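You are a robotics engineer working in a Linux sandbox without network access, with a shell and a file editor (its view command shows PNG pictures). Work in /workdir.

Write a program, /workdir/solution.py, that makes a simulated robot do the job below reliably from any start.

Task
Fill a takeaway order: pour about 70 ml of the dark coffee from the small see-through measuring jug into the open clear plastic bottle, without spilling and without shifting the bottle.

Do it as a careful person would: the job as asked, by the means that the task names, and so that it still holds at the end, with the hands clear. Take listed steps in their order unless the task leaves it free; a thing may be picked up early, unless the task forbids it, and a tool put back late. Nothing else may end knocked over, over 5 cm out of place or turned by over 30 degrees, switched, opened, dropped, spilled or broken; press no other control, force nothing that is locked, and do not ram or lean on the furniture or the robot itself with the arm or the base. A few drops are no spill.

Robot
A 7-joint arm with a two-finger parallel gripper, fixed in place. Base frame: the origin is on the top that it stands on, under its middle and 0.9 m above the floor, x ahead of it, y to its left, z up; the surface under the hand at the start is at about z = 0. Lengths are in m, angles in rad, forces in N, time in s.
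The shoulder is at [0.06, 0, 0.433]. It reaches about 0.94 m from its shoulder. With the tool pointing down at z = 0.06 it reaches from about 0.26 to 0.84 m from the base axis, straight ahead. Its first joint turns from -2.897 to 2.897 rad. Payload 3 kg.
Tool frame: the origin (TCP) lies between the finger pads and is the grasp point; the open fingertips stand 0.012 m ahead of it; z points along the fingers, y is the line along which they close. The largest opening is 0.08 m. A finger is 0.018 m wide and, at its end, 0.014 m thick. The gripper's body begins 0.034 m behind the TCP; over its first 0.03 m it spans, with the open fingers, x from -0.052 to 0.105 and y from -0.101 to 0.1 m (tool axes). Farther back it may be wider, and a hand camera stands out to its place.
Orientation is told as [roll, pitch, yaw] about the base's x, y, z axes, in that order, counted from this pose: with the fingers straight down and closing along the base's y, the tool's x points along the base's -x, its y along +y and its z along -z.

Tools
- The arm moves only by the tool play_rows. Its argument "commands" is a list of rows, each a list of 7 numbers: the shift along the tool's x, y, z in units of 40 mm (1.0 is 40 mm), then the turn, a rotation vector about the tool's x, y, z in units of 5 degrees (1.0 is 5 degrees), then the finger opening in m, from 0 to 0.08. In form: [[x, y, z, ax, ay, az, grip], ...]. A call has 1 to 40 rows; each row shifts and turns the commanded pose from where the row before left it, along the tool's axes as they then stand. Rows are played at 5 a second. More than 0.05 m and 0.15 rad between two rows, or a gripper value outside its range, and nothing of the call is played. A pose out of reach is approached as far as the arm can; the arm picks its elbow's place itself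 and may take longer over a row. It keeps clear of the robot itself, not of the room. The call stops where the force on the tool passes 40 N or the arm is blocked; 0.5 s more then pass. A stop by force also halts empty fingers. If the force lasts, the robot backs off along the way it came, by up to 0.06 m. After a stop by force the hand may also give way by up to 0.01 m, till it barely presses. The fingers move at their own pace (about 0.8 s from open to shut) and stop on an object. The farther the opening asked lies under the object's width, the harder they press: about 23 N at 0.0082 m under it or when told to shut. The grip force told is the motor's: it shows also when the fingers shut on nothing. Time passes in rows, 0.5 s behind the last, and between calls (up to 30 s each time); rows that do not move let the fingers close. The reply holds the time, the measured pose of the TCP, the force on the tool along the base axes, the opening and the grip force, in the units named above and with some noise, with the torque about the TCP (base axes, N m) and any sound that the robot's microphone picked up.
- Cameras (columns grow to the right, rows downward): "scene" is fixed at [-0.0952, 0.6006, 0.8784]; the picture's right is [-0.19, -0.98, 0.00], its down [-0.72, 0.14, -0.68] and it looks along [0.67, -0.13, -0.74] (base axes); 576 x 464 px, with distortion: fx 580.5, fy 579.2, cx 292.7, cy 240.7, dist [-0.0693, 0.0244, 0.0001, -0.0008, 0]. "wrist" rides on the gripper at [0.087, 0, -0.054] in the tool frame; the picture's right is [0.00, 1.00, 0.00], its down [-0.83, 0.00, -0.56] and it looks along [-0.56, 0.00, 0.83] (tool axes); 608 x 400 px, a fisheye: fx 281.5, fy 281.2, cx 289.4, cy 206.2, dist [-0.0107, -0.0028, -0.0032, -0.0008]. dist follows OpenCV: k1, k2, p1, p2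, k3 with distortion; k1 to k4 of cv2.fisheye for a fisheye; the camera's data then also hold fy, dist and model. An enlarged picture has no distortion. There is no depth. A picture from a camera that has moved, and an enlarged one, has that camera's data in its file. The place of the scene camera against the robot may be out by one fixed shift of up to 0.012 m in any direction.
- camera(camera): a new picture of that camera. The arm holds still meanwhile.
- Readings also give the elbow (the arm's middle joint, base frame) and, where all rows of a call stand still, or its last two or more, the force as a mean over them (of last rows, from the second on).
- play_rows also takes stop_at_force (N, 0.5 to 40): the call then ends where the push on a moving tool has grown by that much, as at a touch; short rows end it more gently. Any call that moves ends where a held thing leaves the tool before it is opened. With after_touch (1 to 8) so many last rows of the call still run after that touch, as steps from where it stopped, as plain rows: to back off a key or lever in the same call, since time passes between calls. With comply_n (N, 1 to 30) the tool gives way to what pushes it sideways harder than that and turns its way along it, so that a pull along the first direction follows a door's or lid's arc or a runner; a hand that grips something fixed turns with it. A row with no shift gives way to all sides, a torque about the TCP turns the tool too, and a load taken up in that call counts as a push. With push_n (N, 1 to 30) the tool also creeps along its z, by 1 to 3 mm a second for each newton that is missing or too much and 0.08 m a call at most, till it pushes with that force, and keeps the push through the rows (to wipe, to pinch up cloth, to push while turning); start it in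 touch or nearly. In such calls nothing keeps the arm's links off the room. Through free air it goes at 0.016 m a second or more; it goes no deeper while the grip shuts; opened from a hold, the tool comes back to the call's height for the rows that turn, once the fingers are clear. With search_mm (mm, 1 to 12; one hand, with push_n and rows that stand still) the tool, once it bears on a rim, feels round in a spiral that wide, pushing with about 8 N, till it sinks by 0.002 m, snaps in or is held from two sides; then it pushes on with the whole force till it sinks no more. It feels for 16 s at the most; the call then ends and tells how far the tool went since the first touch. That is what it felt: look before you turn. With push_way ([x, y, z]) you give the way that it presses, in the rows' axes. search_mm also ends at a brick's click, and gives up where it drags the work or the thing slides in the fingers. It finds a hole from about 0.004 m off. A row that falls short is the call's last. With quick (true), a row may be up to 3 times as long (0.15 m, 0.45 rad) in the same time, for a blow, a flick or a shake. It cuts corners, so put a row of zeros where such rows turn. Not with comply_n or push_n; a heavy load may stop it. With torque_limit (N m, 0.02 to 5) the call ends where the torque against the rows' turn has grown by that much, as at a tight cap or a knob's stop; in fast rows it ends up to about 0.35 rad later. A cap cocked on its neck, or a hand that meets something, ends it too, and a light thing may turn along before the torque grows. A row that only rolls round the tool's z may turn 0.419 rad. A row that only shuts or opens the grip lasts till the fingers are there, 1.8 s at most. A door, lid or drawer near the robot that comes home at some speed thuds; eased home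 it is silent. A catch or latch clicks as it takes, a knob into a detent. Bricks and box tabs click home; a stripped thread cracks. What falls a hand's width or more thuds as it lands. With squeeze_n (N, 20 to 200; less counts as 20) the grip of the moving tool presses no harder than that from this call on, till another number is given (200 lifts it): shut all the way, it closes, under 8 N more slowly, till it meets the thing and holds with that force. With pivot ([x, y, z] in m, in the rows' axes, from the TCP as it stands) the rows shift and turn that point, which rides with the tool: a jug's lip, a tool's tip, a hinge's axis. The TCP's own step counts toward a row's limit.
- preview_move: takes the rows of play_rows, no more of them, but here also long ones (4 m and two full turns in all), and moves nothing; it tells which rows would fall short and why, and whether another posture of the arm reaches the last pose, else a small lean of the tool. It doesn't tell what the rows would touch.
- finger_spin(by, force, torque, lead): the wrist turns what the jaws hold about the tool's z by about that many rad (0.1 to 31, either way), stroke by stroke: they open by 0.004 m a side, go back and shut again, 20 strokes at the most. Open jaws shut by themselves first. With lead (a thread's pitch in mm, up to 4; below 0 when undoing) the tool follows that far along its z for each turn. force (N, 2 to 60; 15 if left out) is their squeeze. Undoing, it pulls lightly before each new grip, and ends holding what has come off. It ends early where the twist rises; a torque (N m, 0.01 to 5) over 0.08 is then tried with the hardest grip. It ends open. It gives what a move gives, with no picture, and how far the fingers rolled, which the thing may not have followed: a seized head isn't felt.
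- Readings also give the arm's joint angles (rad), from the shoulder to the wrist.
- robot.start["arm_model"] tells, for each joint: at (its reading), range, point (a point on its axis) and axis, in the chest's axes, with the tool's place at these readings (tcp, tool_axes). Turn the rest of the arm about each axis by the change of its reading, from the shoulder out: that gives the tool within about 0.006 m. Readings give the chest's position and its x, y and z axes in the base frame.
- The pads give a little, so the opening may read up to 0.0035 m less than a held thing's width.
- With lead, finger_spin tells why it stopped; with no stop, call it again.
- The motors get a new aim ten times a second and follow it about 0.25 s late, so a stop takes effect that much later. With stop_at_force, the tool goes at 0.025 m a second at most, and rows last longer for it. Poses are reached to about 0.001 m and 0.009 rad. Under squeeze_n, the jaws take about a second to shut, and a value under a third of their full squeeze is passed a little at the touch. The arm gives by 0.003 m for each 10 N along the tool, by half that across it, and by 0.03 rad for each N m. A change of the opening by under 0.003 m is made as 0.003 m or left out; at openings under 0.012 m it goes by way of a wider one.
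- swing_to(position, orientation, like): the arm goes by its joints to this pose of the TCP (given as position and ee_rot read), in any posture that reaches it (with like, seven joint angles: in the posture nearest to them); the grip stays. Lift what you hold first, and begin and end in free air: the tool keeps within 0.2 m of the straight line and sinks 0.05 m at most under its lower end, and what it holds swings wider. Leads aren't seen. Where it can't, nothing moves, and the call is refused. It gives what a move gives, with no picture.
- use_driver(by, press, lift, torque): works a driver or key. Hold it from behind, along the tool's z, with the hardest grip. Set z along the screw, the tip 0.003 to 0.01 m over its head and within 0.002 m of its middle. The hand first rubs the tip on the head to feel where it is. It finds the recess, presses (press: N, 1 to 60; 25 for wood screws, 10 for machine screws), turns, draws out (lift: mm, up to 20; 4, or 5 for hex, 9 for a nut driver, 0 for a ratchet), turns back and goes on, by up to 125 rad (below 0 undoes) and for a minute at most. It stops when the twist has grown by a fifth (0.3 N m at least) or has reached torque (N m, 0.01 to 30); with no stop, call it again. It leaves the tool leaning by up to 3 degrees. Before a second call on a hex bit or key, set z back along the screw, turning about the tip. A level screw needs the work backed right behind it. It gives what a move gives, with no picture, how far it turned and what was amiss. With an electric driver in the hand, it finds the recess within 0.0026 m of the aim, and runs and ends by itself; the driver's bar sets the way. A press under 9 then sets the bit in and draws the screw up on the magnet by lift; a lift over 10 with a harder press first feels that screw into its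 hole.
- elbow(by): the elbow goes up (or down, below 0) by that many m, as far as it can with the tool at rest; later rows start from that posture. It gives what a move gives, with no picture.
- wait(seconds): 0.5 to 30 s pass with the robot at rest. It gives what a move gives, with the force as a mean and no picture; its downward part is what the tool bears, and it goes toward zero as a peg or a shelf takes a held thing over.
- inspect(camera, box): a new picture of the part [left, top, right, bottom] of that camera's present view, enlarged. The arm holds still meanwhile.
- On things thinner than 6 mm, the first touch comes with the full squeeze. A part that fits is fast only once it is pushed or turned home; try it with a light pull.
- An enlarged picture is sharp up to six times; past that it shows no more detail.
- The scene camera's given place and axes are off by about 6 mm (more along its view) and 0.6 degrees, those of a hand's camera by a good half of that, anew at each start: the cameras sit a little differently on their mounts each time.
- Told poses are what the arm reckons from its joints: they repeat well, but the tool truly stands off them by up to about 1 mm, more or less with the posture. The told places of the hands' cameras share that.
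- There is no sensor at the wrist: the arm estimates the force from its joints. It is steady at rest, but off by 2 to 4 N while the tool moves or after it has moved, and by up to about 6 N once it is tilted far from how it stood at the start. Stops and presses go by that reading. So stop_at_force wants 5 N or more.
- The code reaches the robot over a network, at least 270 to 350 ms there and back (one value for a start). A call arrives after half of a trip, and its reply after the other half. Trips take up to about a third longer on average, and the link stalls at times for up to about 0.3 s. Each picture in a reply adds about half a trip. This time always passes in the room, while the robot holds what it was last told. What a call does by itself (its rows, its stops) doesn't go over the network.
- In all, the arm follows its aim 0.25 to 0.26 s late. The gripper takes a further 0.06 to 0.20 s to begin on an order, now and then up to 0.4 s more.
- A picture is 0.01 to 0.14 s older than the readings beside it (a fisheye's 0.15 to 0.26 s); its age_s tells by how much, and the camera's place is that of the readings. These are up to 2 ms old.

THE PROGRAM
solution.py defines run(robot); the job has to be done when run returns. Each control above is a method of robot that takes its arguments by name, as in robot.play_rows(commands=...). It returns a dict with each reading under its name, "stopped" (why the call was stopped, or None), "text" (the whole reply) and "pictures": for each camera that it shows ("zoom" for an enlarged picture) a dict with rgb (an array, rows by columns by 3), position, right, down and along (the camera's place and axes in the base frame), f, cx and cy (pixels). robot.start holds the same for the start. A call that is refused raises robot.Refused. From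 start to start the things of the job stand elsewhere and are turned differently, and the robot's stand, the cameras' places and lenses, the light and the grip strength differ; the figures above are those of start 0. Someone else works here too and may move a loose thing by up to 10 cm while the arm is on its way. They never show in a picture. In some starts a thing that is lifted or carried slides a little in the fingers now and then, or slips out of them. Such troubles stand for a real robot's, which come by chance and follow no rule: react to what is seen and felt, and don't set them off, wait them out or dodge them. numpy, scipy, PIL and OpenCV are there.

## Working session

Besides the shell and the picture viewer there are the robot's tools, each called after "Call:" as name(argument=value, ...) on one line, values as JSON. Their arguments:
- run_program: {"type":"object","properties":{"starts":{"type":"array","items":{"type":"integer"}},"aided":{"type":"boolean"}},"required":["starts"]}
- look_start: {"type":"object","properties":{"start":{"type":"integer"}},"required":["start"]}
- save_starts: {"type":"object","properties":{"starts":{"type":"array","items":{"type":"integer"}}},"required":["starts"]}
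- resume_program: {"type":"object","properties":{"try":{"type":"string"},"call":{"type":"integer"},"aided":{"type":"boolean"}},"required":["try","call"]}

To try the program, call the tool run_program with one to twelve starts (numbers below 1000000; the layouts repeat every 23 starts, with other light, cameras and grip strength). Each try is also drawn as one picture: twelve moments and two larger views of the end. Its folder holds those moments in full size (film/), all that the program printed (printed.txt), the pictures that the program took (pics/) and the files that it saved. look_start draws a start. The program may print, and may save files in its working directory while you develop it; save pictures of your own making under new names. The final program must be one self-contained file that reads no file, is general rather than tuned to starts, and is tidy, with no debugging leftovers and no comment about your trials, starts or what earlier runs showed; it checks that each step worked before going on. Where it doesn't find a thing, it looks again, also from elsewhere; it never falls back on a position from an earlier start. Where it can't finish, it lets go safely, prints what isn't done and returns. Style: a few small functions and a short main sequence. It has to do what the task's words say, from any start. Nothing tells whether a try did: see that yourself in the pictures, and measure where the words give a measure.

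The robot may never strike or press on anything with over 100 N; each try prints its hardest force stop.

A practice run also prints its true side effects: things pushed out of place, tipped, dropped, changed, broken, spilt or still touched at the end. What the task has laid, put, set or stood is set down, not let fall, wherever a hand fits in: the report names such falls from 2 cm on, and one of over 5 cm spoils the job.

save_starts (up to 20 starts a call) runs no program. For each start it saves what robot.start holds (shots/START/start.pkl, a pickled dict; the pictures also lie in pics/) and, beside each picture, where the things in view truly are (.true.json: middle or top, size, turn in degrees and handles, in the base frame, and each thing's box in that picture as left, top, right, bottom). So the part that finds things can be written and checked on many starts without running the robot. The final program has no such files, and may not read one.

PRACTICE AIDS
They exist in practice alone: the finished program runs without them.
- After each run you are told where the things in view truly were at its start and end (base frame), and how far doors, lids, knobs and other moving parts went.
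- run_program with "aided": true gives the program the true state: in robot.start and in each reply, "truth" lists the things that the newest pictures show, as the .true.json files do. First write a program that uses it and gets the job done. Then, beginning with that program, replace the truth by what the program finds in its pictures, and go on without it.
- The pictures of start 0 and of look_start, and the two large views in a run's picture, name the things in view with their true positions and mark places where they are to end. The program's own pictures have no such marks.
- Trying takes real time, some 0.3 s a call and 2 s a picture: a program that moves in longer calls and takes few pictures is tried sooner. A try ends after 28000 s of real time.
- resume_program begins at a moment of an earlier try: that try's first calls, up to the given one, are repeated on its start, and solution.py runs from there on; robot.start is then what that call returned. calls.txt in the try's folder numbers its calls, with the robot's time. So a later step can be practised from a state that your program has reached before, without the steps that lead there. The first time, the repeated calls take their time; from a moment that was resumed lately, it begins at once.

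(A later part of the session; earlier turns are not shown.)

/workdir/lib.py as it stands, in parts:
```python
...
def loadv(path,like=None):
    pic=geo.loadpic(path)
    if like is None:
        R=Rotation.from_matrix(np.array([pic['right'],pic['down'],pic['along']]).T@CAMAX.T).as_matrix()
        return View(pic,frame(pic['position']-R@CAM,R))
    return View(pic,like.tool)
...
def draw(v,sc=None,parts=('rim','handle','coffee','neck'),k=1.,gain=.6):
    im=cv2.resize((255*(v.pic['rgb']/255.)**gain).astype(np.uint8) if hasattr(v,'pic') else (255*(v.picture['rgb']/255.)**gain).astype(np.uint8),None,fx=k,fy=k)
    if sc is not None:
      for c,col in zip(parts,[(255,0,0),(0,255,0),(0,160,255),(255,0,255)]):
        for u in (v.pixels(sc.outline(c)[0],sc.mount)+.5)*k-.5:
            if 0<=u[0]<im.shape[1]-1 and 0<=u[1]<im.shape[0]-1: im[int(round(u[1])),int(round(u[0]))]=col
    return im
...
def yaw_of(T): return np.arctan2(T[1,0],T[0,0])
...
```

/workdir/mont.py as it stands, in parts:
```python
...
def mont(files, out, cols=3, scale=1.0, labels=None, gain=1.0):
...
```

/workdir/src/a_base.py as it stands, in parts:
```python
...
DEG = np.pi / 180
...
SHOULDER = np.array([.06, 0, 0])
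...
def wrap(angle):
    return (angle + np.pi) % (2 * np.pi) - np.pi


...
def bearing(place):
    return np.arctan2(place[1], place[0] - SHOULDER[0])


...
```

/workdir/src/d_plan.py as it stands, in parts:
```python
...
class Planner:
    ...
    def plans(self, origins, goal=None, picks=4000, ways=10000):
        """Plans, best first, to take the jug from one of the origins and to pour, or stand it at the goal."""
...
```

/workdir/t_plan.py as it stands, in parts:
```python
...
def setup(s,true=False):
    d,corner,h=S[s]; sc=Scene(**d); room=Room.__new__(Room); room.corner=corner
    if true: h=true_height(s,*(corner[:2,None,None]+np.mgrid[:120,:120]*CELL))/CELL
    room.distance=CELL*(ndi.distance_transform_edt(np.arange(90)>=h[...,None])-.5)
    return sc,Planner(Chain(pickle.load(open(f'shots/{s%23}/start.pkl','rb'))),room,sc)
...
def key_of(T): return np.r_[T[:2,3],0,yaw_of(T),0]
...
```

```bash
cd /workdir && cat src/c_room.py src/d_plan.py
```

```text
# ---------------------------------------------------------------- what stands around

CELL = .01
MAST = np.array([-.17, .16])         # the upright of the robot's own stand


def sort_pixels(view, counter_colour):
    """Marks each pixel as bare counter or floor, wall, or some solid thing; and as reddish."""
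    colour = np.log(view.blurred(1.5) + 3) - counter_colour
    grey, yellow, red = colour.mean(2), colour[..., 1] - colour[..., 2], colour[..., 0] - colour[..., 1]
    busy = cv2.blur(np.hypot(cv2.Sobel(grey, -1, 1, 0), cv2.Sobel(grey, -1, 0, 1)) / 8, (5, 5)) > .03
    wall = (yellow > .3) & (red > .04) & (red < .27)
    patch, _ = ndi.label(~busy & (grey > -.9) & (yellow <= .3))
    size = np.bincount(patch.ravel())
    wide_and_light = (size > 3000) & (np.bincount(patch.ravel(), grey.ravel()) > -.3 * size)
    bare = ndi.binary_dilation(wide_and_light[patch] & (patch > 0), iterations=3) & ~wall
    return np.dstack([bare, wall, ~bare & ~wall, red > .27]).astype(np.float32)


def vote(view, scene, cells, counter_colour):
    """The marks that a view gives each cell. Jug and bottle count as bare, and hide what is behind them."""
    marks = sort_pixels(view, counter_colour)
    depth = np.where(np.isnan(view.image[..., 0]), 0, 9).astype(np.float32)
    jug = np.r_[circle(.042, 0), circle(.052, .125), circle(.012, .015) + PINCH, circle(.012, -.075) + PINCH]
    bottle = np.r_[circle(.036, 0), circle(.036, .12), circle(.026, .17)]
    for points in (apply(scene.jug, jug), bottle + scene.bottle):
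        hull = cv2.fillConvexPoly(np.zeros_like(depth), cv2.convexHull(view.pixels(points).astype(np.int32)), 1) > 0
        marks[hull], depth[hull] = (1, 0, 0, 0), np.minimum(depth[hull], norm(points - view.place, axis=1).max() + .03)
    pixels = view.pixels(cells)
    return np.where(view.sample(pixels, depth) > norm(cells - view.place, axis=-1)[..., None], view.sample(pixels, marks), 0)


def behind_wall(places, wallness):
    """The places beyond the straight line that best parts wall from counter."""
    lines = []
    for direction in outward(np.arange(360) * DEG):
        sums, depth = np.histogram(places @ direction, np.arange(-2, 2, .004), weights=wallness)
        beyond = np.cumsum(sums[::-1])[::-1]
        lines.append((beyond.max(), depth[beyond.argmax()], direction))
    weight, depth, direction = max(lines, key=lambda line: line[0])
    return (places @ direction > depth) & (weight > 50)


class Room:
    """Distances to the furniture. Space is carved free where the views show bare counter or wall behind it."""

    def __init__(self, scene, views):
        centres = scene.jug[:3, 3], scene.bottle
        near = np.concatenate([circle(radius, 0) + centre for centre in centres for radius in (.08, .11)])
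        colour = np.nanmedian(np.concatenate([view.sample(view.pixels(near)) for view in views]), 0)
        self.corner = np.mean(centres, 0) - [.6, .6, 0]
        cells = self.corner + CELL * np.moveaxis(np.mgrid[:120, :120, :46], 0, -1)
        votes = sum(vote(view, scene, cells, np.log(np.exp(colour) - 9)) for view in views)
        bare, wall, solid, red = np.moveaxis(votes, -1, 0)
        seen = bare + wall + solid
        solid = ndi.maximum_filter1d((solid > .7 * seen) & (seen > 1.5), 3, axis=2)
        height = np.cumprod(solid | (seen <= 1.5), axis=2)[..., :41].sum(2) * solid[..., 0]
        glass_lids = (((red > seen - .7) & (seen > 3.5)) * np.arange(1, 47)).max(2)
        nearest_seen = ndi.distance_transform_edt(seen[..., 0] <= 1.5, return_indices=True)[1]
        self.height = ndi.grey_closing(np.maximum(height[tuple(nearest_seen)], ndi.maximum_filter(glass_lids, 3)), 5)
        self.height[behind_wall(cells[:, :, 0], ((wall - bare) / np.maximum(seen, 1))[..., 0])] = 90
        self.distance = CELL * (ndi.distance_transform_edt(np.arange(90) >= self.height[..., None]) - .5)

    def gap(self, points):
        cells = np.moveaxis((points - self.corner) / CELL, -1, 0)
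        return np.minimum(ndi.map_coordinates(self.distance, cells, order=1, mode="nearest"),
                          norm(points[..., :2] - MAST, axis=-1) - .04)


def bottle_gap(points, bottle):
    side, z = norm((points - bottle)[..., :2], axis=-1), points[..., 2]
    return np.min([np.hypot(np.maximum(side - radius, 0), np.maximum(z - top, 0))
                   for radius, top in ((.03, .125), (.02, BOTTLE_HEIGHT))], 0)


# ---------------------------------------------------------------- planning

# Spheres (x, y, z, radius) that cover the hand, in the tool's frame, and the jug, in its own;
# and those (distance from the wrist, radius) that cover the forearm.
HAND = np.array([[0, y, -.064, .034] for y in (-.072, -.025, .025, .072)] + [
    [0, 0, -.01, .025], [-.028, 0, -.085, .026], [.087, 0, -.056, .026], [.06, 0, -.1, .02],
    [0, 0, -.13, .06], [0, 0, -.2, .055], [0, 0, -.26, .05]])
JUG = np.array([[0, 0, .03, .04], [0, 0, .09, .046]])
FOREARM = np.array([[0, .085], [.1, .1], [.2, .08], [.35, .08]])

# Tool keys in the jug's frame: in line on the handle's bend, or from one side on its upright.
GRIPS = np.array([(*PINCH, 0, -lean * DEG) for lean in (0, 10, 20, 32, 45, 55, 65)] + [
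    (-.069, 0, .087, side * DEG, -lean * DEG) for side in (-52, -28, 28, 52) for lean in (35, 50, 65)])
LEAST_MARGIN, AMPLE_MARGIN = .002, .03
STEEPEST = 83 * DEG


class Chain:
    """The arm's kinematics, for many postures at once."""

    def __init__(self, start):
        model, chest = start["arm_model"], np.array(start["chest position"])
        self.rest, self.range = np.array(model["at"]), np.array(model["range"]).T
        self.points, self.axes = model["point"] + chest, np.array(model["axis"])
        self.tool = frame(model["tcp"] + chest, Rotation.from_matrix(np.transpose(model["tool_axes"])).as_matrix())

    def place(self, joints):
        """The tool's pose, and each joint's point and axis."""
        T, points, axes = np.tile(np.eye(4), (len(joints), 1, 1)), [], []
        for angle, point, axis in zip((joints - self.rest).T, self.points, self.axes):
            points.append(T[:, :3, :3] @ point + T[:, :3, 3])
            axes.append(T[:, :3, :3] @ axis)
            R = turn(np.outer(angle, axis))
            T = T @ frame(point - R @ point, R)
        return T @ self.tool, np.stack(points, 1), np.stack(axes, 1)

    def follow(self, joints, goal, rounds=2):
        """The posture nearby that puts the tool at the goal."""
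        for _ in range(rounds):
            T, points, axes = self.place(joints)
            miss = np.hstack([(goal - T)[:, :3, 3], rotvec((goal @ inv(T))[:, :3, :3])])
            J = np.dstack([np.cross(axes, T[:, None, :3, 3] - points), axes])
            step = J @ np.linalg.solve(J.swapaxes(1, 2) @ J + 1e-4 * np.eye(6), miss[..., None])
            joints = np.clip(joints + step[..., 0].clip(-.3, .3), *self.range)
        return joints


def perched(angle):
    """The posture, folded and high, in which the hand looks outward over the counter."""
    return np.array([angle, -.28, 0, 2.19, 0, 1.23, 0])


def way_in(jug, grip, rise):
    """Tool keys high over the handle, just before it, and on it."""
    on = jug + grip
    on[..., :3] = (pose(jug) @ pose(grip))[..., :3, 3]
    before = on.copy()
    before[..., :3] += .04 * pose(on)[..., :3, 2]
    return np.array([before + keys(0, 0, rise, 0, 0), before, on])


def lip_of(jug, lift=0):
    return jug + keys(LIP[0] * np.cos(jug[..., 3]), LIP[0] * np.sin(jug[..., 3]), LIP[2] + lift, 0, 0)


def pouring(bottle, yaw, tilt):
    """Key of the lip on its way to the bottle's mouth: the more tilt, the nearer and lower."""
    stages = np.array([0, 45, 60]) * DEG
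    short, over = np.interp(tilt, stages, [.04, .012, .003]), np.interp(tilt, stages, [.08, .027, .011])
    return keys(bottle[0] - short * np.cos(yaw), bottle[1] - short * np.sin(yaw), BOTTLE_HEIGHT + over, yaw, tilt)


@dataclass
class Plan:
    score: float
    origin: np.ndarray       # key of the jug
    grip: np.ndarray
    rise: float
    posture: np.ndarray      # joints at the start of the way in
    carry: np.ndarray        # keys of the lip, from the counter to the bottle or to the goal
    goal: np.ndarray         # key of the jug where it is to be stood; None for pouring


class Planner:
    """Tries thousands of random grips, postures and ways, and keeps those with the most room."""

    def __init__(self, chain, room, scene):
        self.chain, self.room, self.bottle = chain, room, scene.bottle
        self.rest = perched(bearing(scene.jug[:3, 3]))
        self.random = np.random.default_rng(0)

    def margin(self, joints, floor=0, goal=None, hold=None, slack=0):
        """How clear postures are of things, joint limits and full stretch, if they reach the goal."""
        T, points, axes = self.chain.place(joints)
        centres = np.hstack([apply(T, HAND[:, :3]), points[:, 5:6] - FOREARM[:, :1] * axes[:, 4:5]])
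        gaps = np.min([self.room.gap(centres), bottle_gap(centres, self.bottle), centres[..., 2] - floor], 0)
        bends = np.c_[joints - self.chain.range[0], self.chain.range[1] - joints, joints[:, 3] - .55, 2.6 - joints[:, 5]]
        margins = [gaps - np.r_[HAND[:, 3], FOREARM[:, 1]], .12 * bends - .005]
        if goal is not None:
            margins.append(.06 - 20 * abs(T - goal)[:, :3].max(2))
        if hold is not None:
            centres = apply(T @ inv(hold), JUG[:, :3])
            margins.append(np.minimum(self.room.gap(centres), bottle_gap(centres, self.bottle) + slack) - JUG[:, 3])
        return np.hstack(margins).min(1)

    def swing(self, joints, margin):
        """The margins left after going by the joints between the perch and these postures."""
        for between_ in np.linspace(joints, self.rest, 14)[:-2]:
            live = margin > LEAST_MARGIN
            if live.any():
                margin[live] = np.minimum(margin[live], self.margin(between_[live], floor=BOTTLE_HEIGHT))
        return margin

    def rehearse(self, joints, margin, path, offset, slack=None):
        """The postures and margins left after following keys; with a slack, keys of the held jug's lip."""
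        for key in path:
            i = np.flatnonzero(margin > LEAST_MARGIN)
            if len(i):
                hold = None if slack is None else offset[i]
                goal = pose(key[i]) @ (offset if slack is None else frame(-LIP) @ hold)
                after = self.chain.follow(joints[i], goal)
                smooth = .06 - .15 * abs(after - joints[i]).max(1)
                joints[i], margin[i] = after, np.min([margin[i], smooth, self.margin(after, 0, goal, hold, slack)], 0)
        return joints, margin

    def plans(self, origins, goal=None, picks=4000, ways=10000):
        """Plans, best first, to take the jug from one of the origins and to pour, or stand it at the goal."""
        uniform = self.random.uniform
        origin, grip = self.random.choice(np.atleast_2d(origins), picks), self.random.choice(GRIPS, picks)
        rise, swivel = uniform(.08, .22, picks), uniform(-1.4, 1.4, picks)
        way = way_in(origin, grip, rise)
        seeds = keys(self.rest[0] - swivel, .3, swivel, 1.6, uniform(-2.8, 2.8, picks), 1.23, uniform(-3.6, 2, picks))
        posture = self.chain.follow(seeds, pose(way[0]) @ DOWN, 25)
        margin = self.swing(posture, np.full(picks, AMPLE_MARGIN))
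        joints, margin = self.rehearse(posture.copy(), margin, between(way, [6, 2]), DOWN)
        if margin.max() <= LEAST_MARGIN:
            return []
        i = self.random.choice(np.flatnonzero(margin > LEAST_MARGIN), ways)
        origin, grip, rise, posture, joints, margin = (a[i] for a in (origin, grip, rise, posture, joints, margin))

        yaw, lift, hold = origin[:, 3] + uniform(-4, 4, ways), uniform(.04, .2, ways), pose(grip) @ DOWN
        if goal is None:
            ends = [pouring(self.bottle, yaw, uniform(0, 45, ways) * DEG)]
        else:
            stood = keys(*goal[:3], yaw + wrap(goal[3] - yaw), 0)
            ends = [lip_of(stood, lift), lip_of(stood)]
        detour = uniform([-.1, -.1, -.02, -.6, 0], [.1, .1, .1, .6, .35], (ways, 5))
        carry = np.array([lip_of(origin), lip_of(origin, lift), (lip_of(origin, lift) + ends[0]) / 2 + detour, *ends])
        joints, margin = self.rehearse(joints, margin, between(carry, [6, 14, 14, 6]), hold, slack=0)
        travel = abs(posture - self.rest).max(1) + abs(joints - posture).max(1) + norm(detour, axis=1)
        if goal is None:
            tilting = pouring(self.bottle, yaw, np.linspace(ends[0][:, 4], STEEPEST, 14))
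            joints, margin = self.rehearse(joints, margin, tilting, hold, slack=1)
        else:
            margin = self.swing(*self.rehearse(joints, margin, between(way_in(stood, grip, rise)[::-1], [2, 6]), DOWN))

        score = margin - .001 * travel - .01 * abs(grip[:, 3]) - .008 * abs(grip[:, 4] + 55 * DEG)
        return [Plan(score[k], origin[k], grip[k], rise[k], posture[k], carry[:, k], None if goal is None else stood[k])
                for k in np.argsort(-score) if margin[k] > LEAST_MARGIN]
```

```bash
cd /workdir && cat src/e_arm.py src/f_job.py x_log.py x1.py lib.py
```

```text
# ---------------------------------------------------------------- moving

ROW = np.array([.028, .028, .028, .08, .05])     # a key's mean change in one row, at full pace


class Arm:
    """The robot's controls, with its latest readings."""

    def __init__(self, robot):
        self.robot, self.reply, self.opening = robot, robot.start, .08
        self.chain = Chain(robot.start)
        self.first_view = View(robot.start["pictures"]["wrist"], self.tool)

    @property
    def tool(self):
        return frame(self.reply["position"], Rotation.from_euler("xyz", self.reply["ee_rot"]).as_matrix() @ LEVEL)

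    def call(self, control, **arguments):
        try:
            self.reply = control(**arguments)
        except self.robot.Refused as refusal:
            raise Trouble(f"a move was refused: {refusal}")
        if self.reply["stopped"]:
            raise Trouble(f"a move was stopped: {self.reply['stopped']}")

    def swing(self, joints, pieces=1):
        """Go to a posture by the joints; the more pieces, the straighter."""
        postures = np.linspace(self.reply["joint angles"], joints, pieces + 1)[1:]
        for posture, T in zip(postures, self.chain.place(postures)[0]):
            angles = Rotation.from_matrix(T[:3, :3] @ LEVEL).as_euler("xyz")
            self.call(self.robot.swing_to, position=T[:3, 3].tolist(), orientation=angles.tolist(), like=posture.tolist())

    def rows(self, path):
        steps = inv(np.r_[[self.tool], path[:-1]]) @ path
        return np.c_[steps[:, :3, 3] / .04, rotvec(steps[:, :3, :3]) / (5 * DEG), [self.opening] * len(path)].tolist()

    def move(self, stops, offset=DOWN, pace=1):
        """Ease through keys, of which the first is about where the tool, pose(key) @ offset, is now."""
        length = np.r_[0, np.cumsum(norm(np.diff(stops, axis=0) / ROW, axis=1))]
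        off = inv(pose(stops[0]) @ offset) @ self.tool
        shift, twist = off[:3, 3], rotvec(off[:3, :3])
        count = 3 + int(length[-1] / pace + norm(shift) / .01 + norm(twist) / .04)
        done = (1 - np.cos(np.linspace(0, np.pi, count + 1)[1:, None])) / 2
        path = pose(np.hstack([np.interp(done * length[-1], length, column) for column in np.transpose(stops)]))
        path = path @ offset @ frame((1 - done) * shift, turn((1 - done) * twist))
        rows = self.rows(path)
        for first in range(0, count, 40):
            self.call(self.robot.play_rows, commands=rows[first:first + 40])
        if abs(self.tool - path[-1])[:3].max() > .03 or norm((self.tool - path[-1])[:3, 3]) > .006:
            raise Trouble("the arm fell short of its goal")

    def can_follow(self, path):
        return "would fall short" not in self.robot.preview_move(commands=self.rows(path))

    def fingers(self, opening):
        self.opening = opening
        self.call(self.robot.play_rows, commands=[[0, 0, 0, 0, 0, 0, opening]] * 3)

    def look(self):
        return View(self.robot.camera(camera="wrist")["pictures"]["wrist"], self.tool)

    def zoom(self, centre, radius):
        view = self.first_view
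        centre = apply(view.tool @ inv(self.tool), np.array([centre]))[0]
        pixel, half = view.pixels(centre), view.picture["f"] * radius / norm(centre - view.place)
        box = np.clip([pixel - half, pixel + half], 0, view.image.shape[1::-1]).astype(int)
        return View(self.robot.inspect(camera="wrist", box=box.ravel().tolist())["pictures"]["zoom"], self.tool)


# ---------------------------------------------------------------- the job

STRIDE = 18 * DEG
AJAR = .024                          # finger opening that fits round the handle and inside its loop


def key_of(jug, near_yaw=0):
    return np.r_[jug[:2, 3], 0, near_yaw + wrap(np.arctan2(jug[1, 0], jug[0, 0]) - near_yaw), 0]


def sweep(arm, angle):
    """Look from perch after perch, farther afield if need be; gives the views and both rough places."""
    views, all_cues, tried = [], [], set()
    for spread in (2, 2, 4):
        middle = round(angle / STRIDE)
        for step in sorted(set(range(middle - spread, middle + spread + 1)) - tried):
            tried.add(step)
            with suppress(Trouble):
                arm.swing(perched(step * STRIDE))
                views.append(arm.look())
                all_cues.append(cues(views[-1]))
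        if views:
            places, likeness = likeliest(all_cues)
            if min(likeness / [.65, .33]) > 1:
                angle = np.mean([bearing(place) for place in places])
                if round(angle / STRIDE) == middle:
                    break
    if not views:
        raise Trouble("the arm cannot get to where it could look")
    return views, places


def survey(arm, angle):
    """Find and measure jug, coffee and bottle, and map the room."""
    arm.fingers(.08)
    views, places = sweep(arm, angle)
    arm.swing(perched(np.mean([bearing(place) for place in places])))
    zooms = [[arm.zoom(place + .09 * UP, .1)] for place in places]
    for place, enlarged in zip(places, zooms):
        angle, reach = bearing(place), np.clip(norm(place - SHOULDER) - .1, .5, .66)
        over = pose([*(SHOULDER + reach * outward(angle) + .5 * UP), angle, -28 * DEG]) @ DOWN
        arm.swing(arm.chain.follow(np.array([[angle, 0, 0, 2.1, 0, .6, -np.pi]]), over, 10)[0])
        views.append(arm.look())
        enlarged.append(arm.zoom(place + .09 * UP, .1))
    arm.swing(perched(bearing(places[0])))
    scene, strengths = measure(*places, *zooms)
    if min(strengths[[0, 3, 6, 7]]) < .45:
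        raise Trouble("jug and bottle are not both clear to see")
    return scene, Room(scene, views)


def still_standing(scene, view, mount=0):
    """The scene with the jug's place on the counter brought up to date; it must be near where it was."""
    scene, strengths = refit(scene, [(view, part) for part in ("rim", "handle", "coffee")], (.006, .002, .001),
                             jug=(.003, .003, 0, 0, 0, .05), level=.002, mount=mount)
    if strengths[0] < .45:
        raise Trouble("the jug is not where it was")
    return scene


def slid(scene, view, hold):
    slide = dict(jug=(.002, .0003, .002, .002, .05, .002), about=hold)
    scene, _ = refit(scene, [(view, "rim")], (.012, .003), **slide)
    return refit(with_level(scene, view), [(view, "rim"), (view, "coffee")], (.004, .002, .001), level=.01, **slide)


def in_hand(arm, scene, hold):
    """Look at the held jug; gives the scene, the tool's pose in the jug's frame, and the view."""
    if not .004 < arm.reply["grip_width"] < .016:
        raise Trouble("the handle is not between the fingers")
    view = arm.look()
    scene, strengths = slid(replace(scene, jug=arm.tool @ inv(hold)), view, hold)
    if strengths[0] < .45:
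        raise Trouble("the jug is not in the hand as it should be")
    return scene, inv(scene.jug) @ arm.tool, view


def take(arm, scene, plan):
    """Close the fingers on the handle, looking again on the way in."""
    way = way_in(plan.origin, plan.grip, plan.rise)
    scene = still_standing(scene, arm.zoom(scene.jug[:3, 3] + .09 * UP, .1))
    arm.move(way[:2])
    scene = still_standing(scene, arm.look())
    arm.move([way[1], way_in(key_of(scene.jug, plan.origin[3]), plan.grip, plan.rise)[2]], pace=.4)
    arm.fingers(0)
    scene = still_standing(scene, arm.look(), mount=.2)
    return scene, inv(scene.jug) @ arm.tool


# ======== experiment logging
import pickle
LOG=[]; np.set_printoptions(precision=2,suppress=True,linewidth=200)
class Spy:
    def __init__(s,robot): s._r=robot; s.truth={}; s.n=0; s.t=0
    def __getattr__(s,name):
        a=getattr(s._r,name)
        if name in('start','Refused'): return a
        def f(**k):
            r=a(**k); s.n+=1; s.t=r.get('time_s',s.t)
            for t in r.get('truth') or []: s.truth[t['name']]=t
            LOG.append(('call',name,{k:v for k,v in r.items() if k!='pictures'}))
            return r
        return f
_refit=refit
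def refit(scene,sights,reaches,**k):
    out,q=_refit(scene,sights,reaches,**k); LOG.append(('fit',[p for _,p in sights],dict(out.__dict__),q,out.ml,sights[0][0].tool)); refit.q=q
    return out,q
def note(spy,tag,scene,hold=None,grip=None):
    s='%s t%.0f ml%.0f q%s'%(tag,spy.t,scene.ml,refit.q.round(2))
    j=spy.truth.get('measuring jug')
    if j: s+=' dJ%s tilt%.1f/%s'%(((apply(scene.jug,np.array([[-.016,0,.061]]))[0]-j['centre'])*1000).round(),np.arccos(scene.jug[2,2].clip(-1,1))/DEG,j['tilt'])
    if hold is not None:
        E=frame(-grip[:3])@pose(grip)@DOWN@inv(hold)@frame(grip[:3]); s+=' slip%s%s'%((E[:3,3]*1000).round(1),(rotvec(E[:3,:3])/DEG).round(1))
    print(s)
def first_guess(start):
    camera=start['pictures']['scene']; aim=np.array(camera['position'])-np.array(camera['along'])*camera['position'][2]/camera['along'][2]
    return (bearing(aim)+bearing(start['position']))/2
def run(robot):
    spy=Spy(robot); arm=Arm(spy)
    try:
        scene,room=survey(arm,first_guess(robot.start)); note(spy,'survey',scene)
        pickle.dump((dict(scene.__dict__),room.corner,room.height),open('scene.pkl','wb'))
        planner=Planner(arm.chain,room,scene); P=planner.plans(key_of(scene.jug))
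        if not P: print('no plan'); return
        plan=P[0]; print('grip',(plan.grip[3:]/DEG).round(),'score %.3f'%plan.score,plan.posture); LOG.append(('plan',dict(plan.__dict__)))
        arm.fingers(AJAR); arm.swing(plan.posture,3)
        way=way_in(plan.origin,plan.grip,plan.rise); hold=pose(plan.grip)@DOWN; yaw,t0=plan.carry[-1,3:]
        lips=np.r_[between(plan.carry,[2,8,8]),pouring(scene.bottle,yaw,np.linspace(t0,STEEPEST,9)[1:])]
        path=np.r_[pose(way)@DOWN,pose(lips)@frame(-LIP)@hold]
        ok=arm.can_follow(path); print('dq',np.array(arm.reply['joint angles'])-plan.posture,ok, '' if ok else LOG[-1][2]['text'][:200])
        q=np.array([arm.reply['joint angles']])
        for T in np.r_[pose(between(way,[6,2]))@DOWN,pose(between(plan.carry,[6,14,14]))@frame(-LIP)@hold]: q=arm.chain.follow(q,T)
        scene,hold=take(arm,scene,plan); note(spy,'closed',scene,hold,plan.grip); home=key_of(scene.jug,plan.origin[3])
        carry=plan.carry.copy(); carry[0]=lip_of(home)
        for k in range(3):
            arm.move(carry[k:k+2],frame(-LIP)@hold); scene,hold,view=in_hand(arm,scene,hold); note(spy,'c%d'%k,scene,hold,plan.grip)
        print('dq',np.array(arm.reply['joint angles'])-q[0],'w',arm.reply['grip_width'])
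        arm.move(carry[[3,2]],frame(-LIP)@hold); arm.move(carry[[2,1]],frame(-LIP)@hold)
        scene,hold,view=in_hand(arm,scene,hold); note(spy,'back',scene,hold,plan.grip)
        arm.move(carry[[1,0]],frame(-LIP)@hold,pace=.7); arm.fingers(AJAR)
        way=way_in(home,plan.grip,plan.rise); arm.move(way[[2,1]],pace=.5); arm.move(way[[1,0]]); arm.swing(planner.rest,3); arm.look()
    except Trouble as e: print('TROUBLE',e,getattr(refit,'q',0))
    finally: pickle.dump(LOG,open('log.pkl','wb'))
import pickle,time,sys,glob,json,os
import geo; from mont import mont; from trueroom import true_things,true_height
for f in sorted(glob.glob('/workdir/src/[a-f]_*.py')): exec(compile(open(f).read(),f,'exec'))
np.set_printoptions(precision=3,suppress=True,linewidth=150)
CAMAX=np.array([[0,1,0],[-.826,0,-.564],[-.564,0,.826]]).T; CAM=np.array([.087,0,-.054])
def loadv(path,like=None):
    pic=geo.loadpic(path)
    if like is None:
        R=Rotation.from_matrix(np.array([pic['right'],pic['down'],pic['along']]).T@CAMAX.T).as_matrix()
        return View(pic,frame(pic['position']-R@CAM,R))
    return View(pic,like.tool)
def loadrun(d):
    out={}; last=None
    for f in sorted(glob.glob(d+'/pics/*.png')):
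        n=f.split('/')[-1][:-4]
        if 'wrist' in n: last=out[n]=loadv(f)
        elif 'zoom' in n: out[n]=loadv(f,last)
    return out
def draw(v,sc=None,parts=('rim','handle','coffee','neck'),k=1.,gain=.6):
    im=cv2.resize((255*(v.pic['rgb']/255.)**gain).astype(np.uint8) if hasattr(v,'pic') else (255*(v.picture['rgb']/255.)**gain).astype(np.uint8),None,fx=k,fy=k)
    if sc is not None:
      for c,col in zip(parts,[(255,0,0),(0,255,0),(0,160,255),(255,0,255)]):
        for u in (v.pixels(sc.outline(c)[0],sc.mount)+.5)*k-.5:
            if 0<=u[0]<im.shape[1]-1 and 0<=u[1]<im.shape[0]-1: im[int(round(u[1])),int(round(u[0]))]=col
    return im
RUNS={int(d.split('start')[1]):d for d in sorted(glob.glob('/workdir/runs/01[2-4]_start*'))}
def yaw_of(T): return np.arctan2(T[1,0],T[0,0])
def held_views(d):
    """(view, scene, q) for each wrist picture after the plan"""
    L=pickle.load(open(d+'/log.pkl','rb')); files=sorted(f for f in glob.glob(d+'/pics/*.png') if '000_' not in f); out=[]; k=-1; planned=False; truth=None
    for e in L:
        if e[0]=='call':
            if 'position' in e[2]: tool=frame(e[2]['position'],Rotation.from_euler('xyz',e[2]['ee_rot']).as_matrix()@LEVEL)
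            if e[1] in('camera','inspect'):
                k+=1; out.append(dict(file=files[k],tool=tool,planned=planned,truth={t['name']:t for t in e[2].get('truth') or []}))
        elif e[0]=='fit': out[-1].update(scene=Scene(**e[2]),q=e[3],ml=e[4])
        elif e[0]=='plan': planned=True
    for o in out: o['view']=View(geo.loadpic(o['file']),o['tool'])
    return out
```

```bash
cd /workdir && ls runs/011_start13 runs/011_start13/pics runs/016_start77 runs/016_start77/pics; cat runs/011_start13/printed.txt | head -60; cat t_held.py v_held.py t_plan.py
```

```text
runs/011_start13:
calls.txt
film
film.png
pics
printed.txt
solution.py

runs/011_start13/pics:
000_scene.json
000_scene.png
000_wrist.json
000_wrist.png
008_wrist.json
008_wrist.png
011_wrist.json
011_wrist.png
013_wrist.json
013_wrist.png
016_wrist.json
016_wrist.png
017_zoom.json
017_zoom.png
019_wrist.json
019_wrist.png
020_zoom.json
020_zoom.png
023_wrist.json
023_wrist.png
024_zoom.json
024_zoom.png
026_wrist.json
026_wrist.png
027_zoom.json
027_zoom.png
029_wrist.json
029_wrist.png
031_zoom.json
031_zoom.png
033_wrist.json
033_wrist.png
034_zoom.json
034_zoom.png
037_wrist.json
037_wrist.png
038_zoom.json
038_zoom.png
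040_wrist.json
040_wrist.png
041_zoom.json
041_zoom.png
043_wrist.json
043_wrist.png
044_zoom.json
044_zoom.png
047_wrist.json
047_wrist.png
048_zoom.json
048_zoom.png
050_wrist.json
050_wrist.png
052_zoom.json
052_zoom.png
054_wrist.json
054_wrist.png
057_wrist.json
057_wrist.png
062_wrist.json
062_wrist.png
066_wrist.json
066_wrist.png
067_zoom.json
067_zoom.png
068_zoom.json
068_zoom.png
070_wrist.json
070_wrist.png
071_zoom.json
071_zoom.png
072_zoom.json
072_zoom.png
073_zoom.json
073_zoom.png

runs/016_start77:
calls.txt
film
film.png
log.pkl
pics
printed.txt
scene.pkl
solution.py

runs/016_start77/pics:
000_scene.json
000_scene.png
000_wrist.json
000_wrist.png
003_wrist.json
003_wrist.png
006_wrist.json
006_wrist.png
008_wrist.json
008_wrist.png
011_wrist.json
011_wrist.png
015_wrist.json
015_wrist.png
017_zoom.json
017_zoom.png
018_zoom.json
018_zoom.png
021_wrist.json
021_wrist.png
022_zoom.json
022_zoom.png
024_wrist.json
024_wrist.png
025_zoom.json
025_zoom.png
035_zoom.json
035_zoom.png
037_wrist.json
037_wrist.png
041_wrist.json
041_wrist.png
044_wrist.json
044_wrist.png
046_wrist.json
046_wrist.png
049_wrist.json
049_wrist.png
053_wrist.json
053_wrist.png
063_wrist.json
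063_wrist.png
up 16.8 0.0097 [0.135, 0.583, 0.179] 158.0 3 -3.1
short [ 0.0185 -0.106   0.0057] [-0.189 -0.066  0.249] [1.117, 1.272, 0.29, 0.487, -0.642, 1.838, -0.635]
near 21.5 0.0097 [0.411, 0.607, 0.196] 108.0 17 -3.0
50 25.7 0.0097 [0.503, 0.603, 0.208] 89.0 53 -5.4
62 28.2 0.0097 [0.504, 0.589, 0.207] 89.0 63 -5.6
66 31.2 0.0097 [0.504, 0.588, 0.212] 89.0 67 -5.7
68 33.8 0.0097 [0.504, 0.586, 0.215] 89.0 68 -5.3
70 36.4 0.0096 [0.504, 0.585, 0.218] 89.0 71 -5.8
72 38.7 0.0096 [0.504, 0.584, 0.221] 89.0 72 -6.2
74 41.3 0.0096 [0.504, 0.582, 0.223] 89.0 74 -4.8
76 44.4 0.0095 [0.505, 0.581, 0.226] 90.0 78 -6.1
77 46.6 0.0095 [0.504, 0.58, 0.226] 87.0 77 -5.7
77 48.9 0.0095 [0.504, 0.58, 0.228] 89.0 77 -5.7
77 51.1 0.0095 [0.504, 0.58, 0.228] 89.0 77 -5.6
60 54.7 0.0094 [0.504, 0.588, 0.203] 90.0 58 -3.5
short [-0.031  -0.0002 -0.0055] [0.002 0.268 0.003] [0.883, 1.225, 0.328, 0.524, -0.421, 1.618, -0.52]
near 58.5 0.0094 [0.504, 0.608, 0.199] 90.0 35 -2.7
up 64.5 0.0094 [0.136, 0.582, 0.178] 158.0 1 -4.0
down 68.8 0.0094 [0.136, 0.582, 0.178] 158.0 1 -4.0
from lib import *
def err(sc,tr):
    j=tr.get('measuring jug')
    return ' dJ%s tilt %.1f/%s'%(((apply(sc.jug,np.array([[-.016,0,.061]]))[0]-j['centre'])*1000).round(),np.arccos(sc.jug[2,2].clip(-1,1))/DEG,j['tilt']) if j else ''
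for d in sys.argv[1:]:
    O=[o for o in held_views('runs/'+d) if o['planned'] and 'scene' in o]
    sc=O[2]['scene']; hold0=hold=inv(sc.jug)@O[2]['tool']
    for o in O[3:]:
        sc,q=slid(replace(sc,jug=o['tool']@inv(hold)),o['view'],hold); hold=inv(sc.jug)@o['tool']; E=inv(hold)@hold0
        print(d[-3:],'ml %.0f'%sc.ml,q.round(2),(E[:3,3]*1000).round(1),(rotvec(E[:3,:3])/DEG).round(1),err(sc,o['truth']))
from lib import *
ims=[];lab=[]
for d in sys.argv[1:]:
    for o in held_views('runs/'+d):
        if o['planned'] and 'scene' in o and o['view'].fisheye: ims.append(draw(o['view'],o['scene'])); lab.append('%s %.0f'%(d[-3:],o['ml']))
mont(ims,'viz/a.png',3 if len(ims)<=12 else 4,scale=.85 if len(ims)<=12 else .66,labels=lab)
from lib import *
S=pickle.load(open('S.pkl','rb'))
def setup(s,true=False):
    d,corner,h=S[s]; sc=Scene(**d); room=Room.__new__(Room); room.corner=corner
    if true: h=true_height(s,*(corner[:2,None,None]+np.mgrid[:120,:120]*CELL))/CELL
    room.distance=CELL*(ndi.distance_transform_edt(np.arange(90)>=h[...,None])-.5)
    return sc,Planner(Chain(pickle.load(open(f'shots/{s%23}/start.pkl','rb'))),room,sc)
def show(P,n=6):
    best={}
    for p in P: k=(round(p.grip[3]/DEG),round(-p.grip[4]/DEG)); best[k]=max(best.get(k,-9),p.score)
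    return str(len(P))+' '+' '.join('%d/%d:%d'%(*k,round(v*1000)) for k,v in list(best.items())[:n])
def key_of(T): return np.r_[T[:2,3],0,yaw_of(T),0]
if __name__=='__main__':
  for s in sorted(S):
    sc,pl=setup(s); t=time.time(); P=pl.plans(key_of(sc.jug)); print(s%23,round(time.time()-t,1),show(P),P[0].posture.round(1) if P else '')
```

View /workdir/start0/pics/000_scene.png

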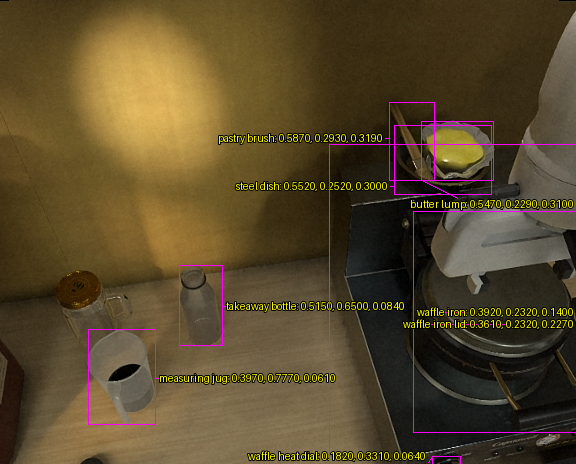

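```bash
cd /workdir && cat mont.py; python -c "
from lib import *
ims=[];lab=[]
for n in ['026','029','033','037','040','043','047','050','054','057']:
    v=loadv(f'runs/011_start13/pics/{n}_wrist.png'); ims.append(draw(v)); lab.append(n)
mont(ims[:9],'viz/a.png',3,scale=.85,labels=lab)
"; cat runs/011_start13/calls.txt | sed -n 20,70p
```

```text
import sys, numpy as np
from PIL import Image, ImageDraw
def mont(files, out, cols=3, scale=1.0, labels=None, gain=1.0):
    ims=[Image.open(f).convert('RGB') if isinstance(f,str) else Image.fromarray(f) for f in files]
    w=max(i.width for i in ims);h=max(i.height for i in ims)
    w=int(w*scale);h=int(h*scale)
    rows=(len(ims)+cols-1)//cols
    M=Image.new('RGB',(w*cols,h*rows))
    for k,i in enumerate(ims):
        if gain!=1: i=Image.fromarray((255*(np.asarray(i)/255.)**(1/gain)).astype(np.uint8))
        i=i.resize((int(i.width*scale),int(i.height*scale)),Image.LANCZOS)
        ImageDraw.Draw(i).text((3,3),str(labels[k]) if labels else str(k),fill=(0,255,0))
        M.paste(i,((k%cols)*w,(k//cols)*h))
    M.save(out)
20 36.4 s play_rows
21 36.7 s camera
22 37.3 s inspect
23 38.7 s play_rows
24 39.0 s camera
25 39.6 s inspect
26 41.3 s play_rows
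27 41.6 s camera
28 42.2 s inspect
29 44.4 s play_rows
30 44.8 s camera
31 45.3 s inspect
32 46.6 s play_rows
33 46.9 s camera
34 47.5 s inspect
35 48.9 s play_rows
36 49.3 s camera
37 49.9 s inspect
38 51.1 s play_rows
39 51.5 s camera
40 52.1 s inspect
41 54.7 s play_rows
42 55.2 s camera
43 55.8 s inspect
44 58.5 s play_rows
45 58.8 s camera
46 64.5 s play_rows
47 64.9 s camera
48 67.6 s play_rows
49 68.8 s play_rows
50 70.9 s play_rows
51 71.2 s camera
52 74.0 s play_rows
53 76.7 s swing_to
54 77.1 s camera
55 77.6 s inspect
56 78.2 s inspect
57 80.2 s swing_to
58 80.5 s camera
59 81.1 s inspect
60 81.7 s inspect
61 82.2 s inspect
```

View /workdir/viz/a.png

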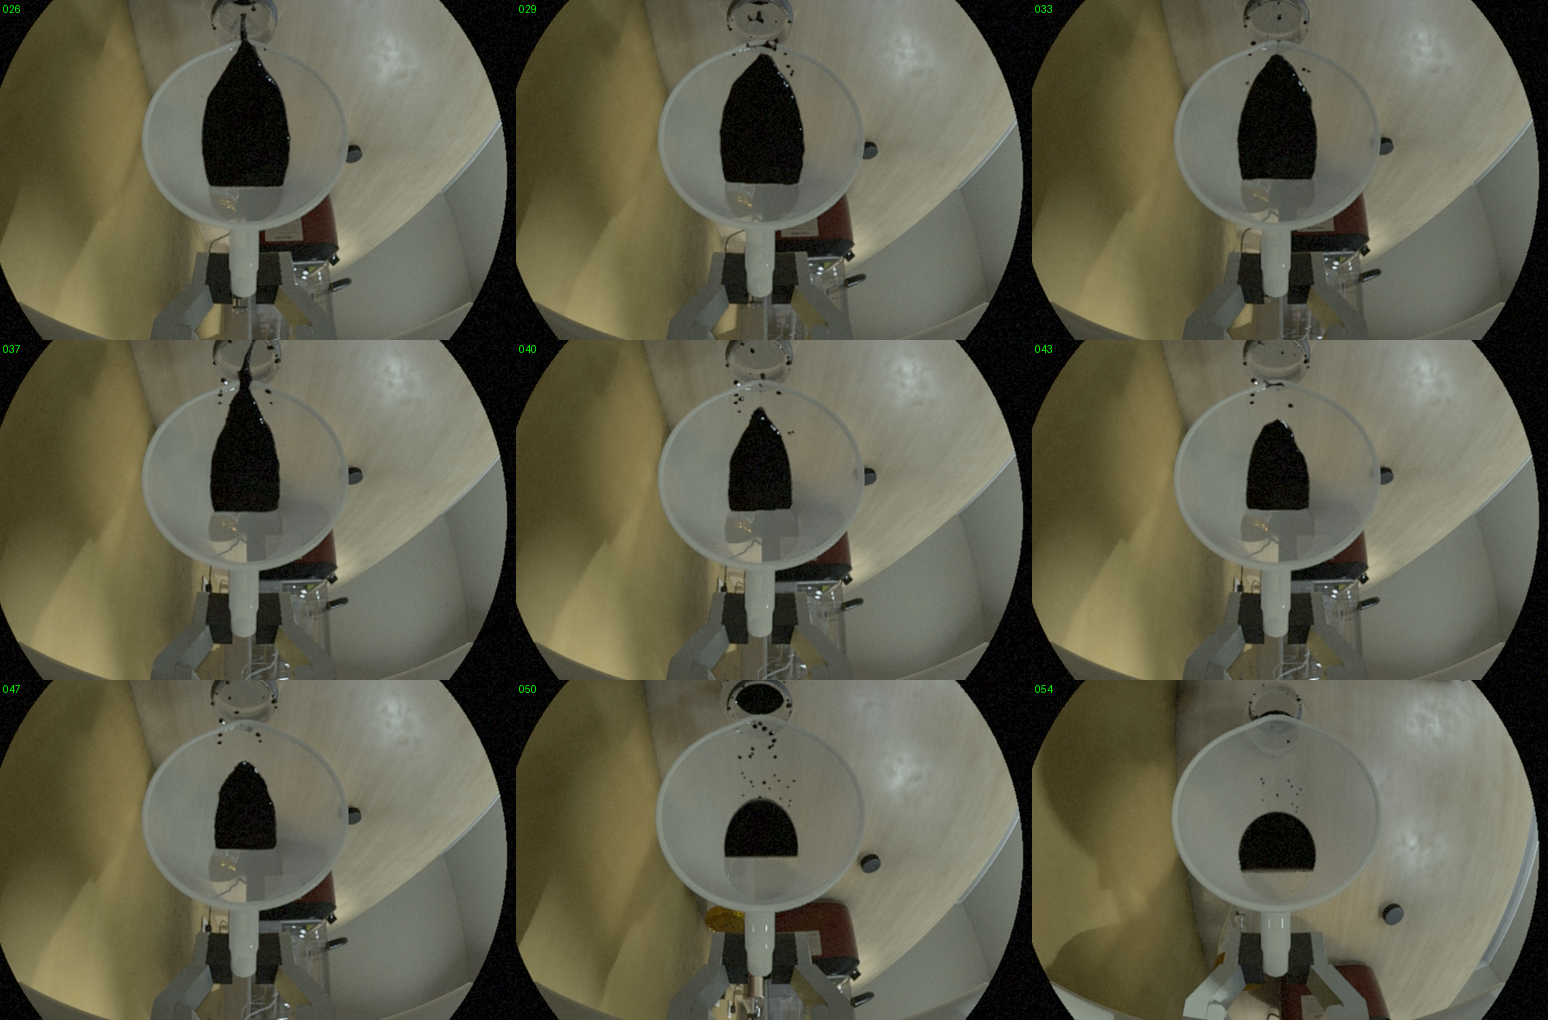

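```bash
cd /workdir && cat > t_tab.py <<'EOF'
from t_plan import *
for s in sorted(S):
    sc,pl=setup(s); P=pl.plans(key_of(sc.jug))
    best={}
    for p in P: k=(round(p.grip[3]/DEG),round(-p.grip[4]/DEG)); best[k]=max(best.get(k,-9),p.score+.01*abs(p.grip[3])+.008*abs(p.grip[4]+55*DEG))
    j=sc.jug[:3,3]; b=sc.bottle
    print('%2d r%.2f/%.2f d%.2f y%4.0f'%(s%23,norm(j-SHOULDER),norm(b-SHOULDER),norm(j-b),wrap(yaw_of(sc.jug)-bearing(j))/DEG),' '.join('%3s'%(round(best[(0,l)]*1000) if (0,l) in best else '.') for l in (0,10,20,32,45,55,65)),'|',' | '.join(' '.join('%3s'%(round(best[(d,l)]*1000) if (d,l) in best else '.') for l in (35,50,65)) for d in(-28,28,-52,52)))
EOF
python t_tab.py
```

```text
 0 r0.85/0.79 d0.16 y -68   .   .   .   .   .   .   . |   .   .   . |  19  23  16 |   .   .   . |  24  24  18
 1 r0.67/0.77 d0.17 y-136  16  21   8   .   .   .   . |   .   .   . |   .   .   . |   .   .   . |   .   .   .
 2 r0.56/0.78 d0.25 y 116  15  20  20  22  15   6   . |   4   .   . |  26   .   . |   .   .   . |  26   .   .
 3 r0.61/0.63 d0.31 y   5   .   .   .   .   .   .   . |   .   .   . |   .   .   . |   .   .   . |   .   .   .
 4 r0.59/0.66 d0.25 y-123   7  19  20  22  28  19   . |  21   .   . |  22  28  24 |  12   .   . |  24  25  26
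 5 r0.60/0.71 d0.38 y-158  13  21  27   .   .   .   . |   .   .   . |  27   .   . |   .   .   . |  27  13   .
 6 r0.70/0.86 d0.17 y -59   .   .   .   .   .   .   . |   .   .   . |   .   .   . |   .   .   . |   .   .   .
 7 r0.61/0.80 d0.25 y -25  13   .   .   .   .   .   . |   .   .   . |   .   .   . |   0   3   8 |   .   .   .
 8 r0.60/0.64 d0.23 y -48  14  10  10   .   .  15  19 |  22  13   . |  -2   .   . |  28   .   . |   .   .   .
 9 r0.62/0.73 d0.21 y  86  16  19  19  24   3   .   . |  12   6   1 |   6   .   . |  11   .   . |   6   .   .
10 r0.58/0.70 d0.35 y -50   .   .   .   .   .   .   . |   .   .   . |   .   .   . |  -1  10   . |   .   .   .
11 r0.61/0.66 d0.34 y 149  16  21   .   .   .   .   . |   .   .   . |   .   .   . |   .   .   . |   .   .   .
12 r0.63/0.63 d0.14 y  15  -1   3   9  18   .   .   . |  22  -1   . |   .   .   . |  27  27  27 |   .   .   .
13 r0.58/0.67 d0.36 y-101  -1   .   .  19  24  28  28 |  15  21   . |  21  13  14 |  13   .   . |  14  17  22
14 r0.60/0.81 d0.29 y -13   .   .   .   .   .   .   . |   .  -1  13 |   .   .   . |  17  23  25 |   .   .   .
15 r0.61/0.54 d0.32 y 173  15  26   .   .   .   .   . |   .   .   . |   .   .   . |   .   .   . |  14   .   .
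16 r0.63/0.60 d0.27 y 138  10   .   .   .   .   .   . |   .   .   . |   .   .   . |   .   .   . |   .   .   .
17 r0.49/0.67 d0.22 y 174  13  27  28  28  28   .   . |  28   .   . |  28  20   . |  27   .   . |  28   .   .
18 r0.58/0.65 d0.17 y 150  10   8   4   .   .   .   . |   .   .   . |   .   .   . |   .   .   . |  18   .   .
19 r0.58/0.65 d0.34 y 123   .   .   .   5   8  15   . |   2   5  15 |  21   .   . |  14  17   . |  10   .   .
20 r0.51/0.81 d0.30 y  41   .   .   .   .   .   .   . |   .   .   . |   .   .   . |   .   .   . |   .   .   .
21 r0.52/0.68 d0.16 y -34  15  15   9   0  25  28  27 |  28  28  28 |   .   .   . |  28  28  28 |   .   .   .
22 r0.54/0.79 d0.41 y 141   .   .   .   .   .   .   . |   .   .   . |   .   .   . |   .   2  12 |   .   .   .
```

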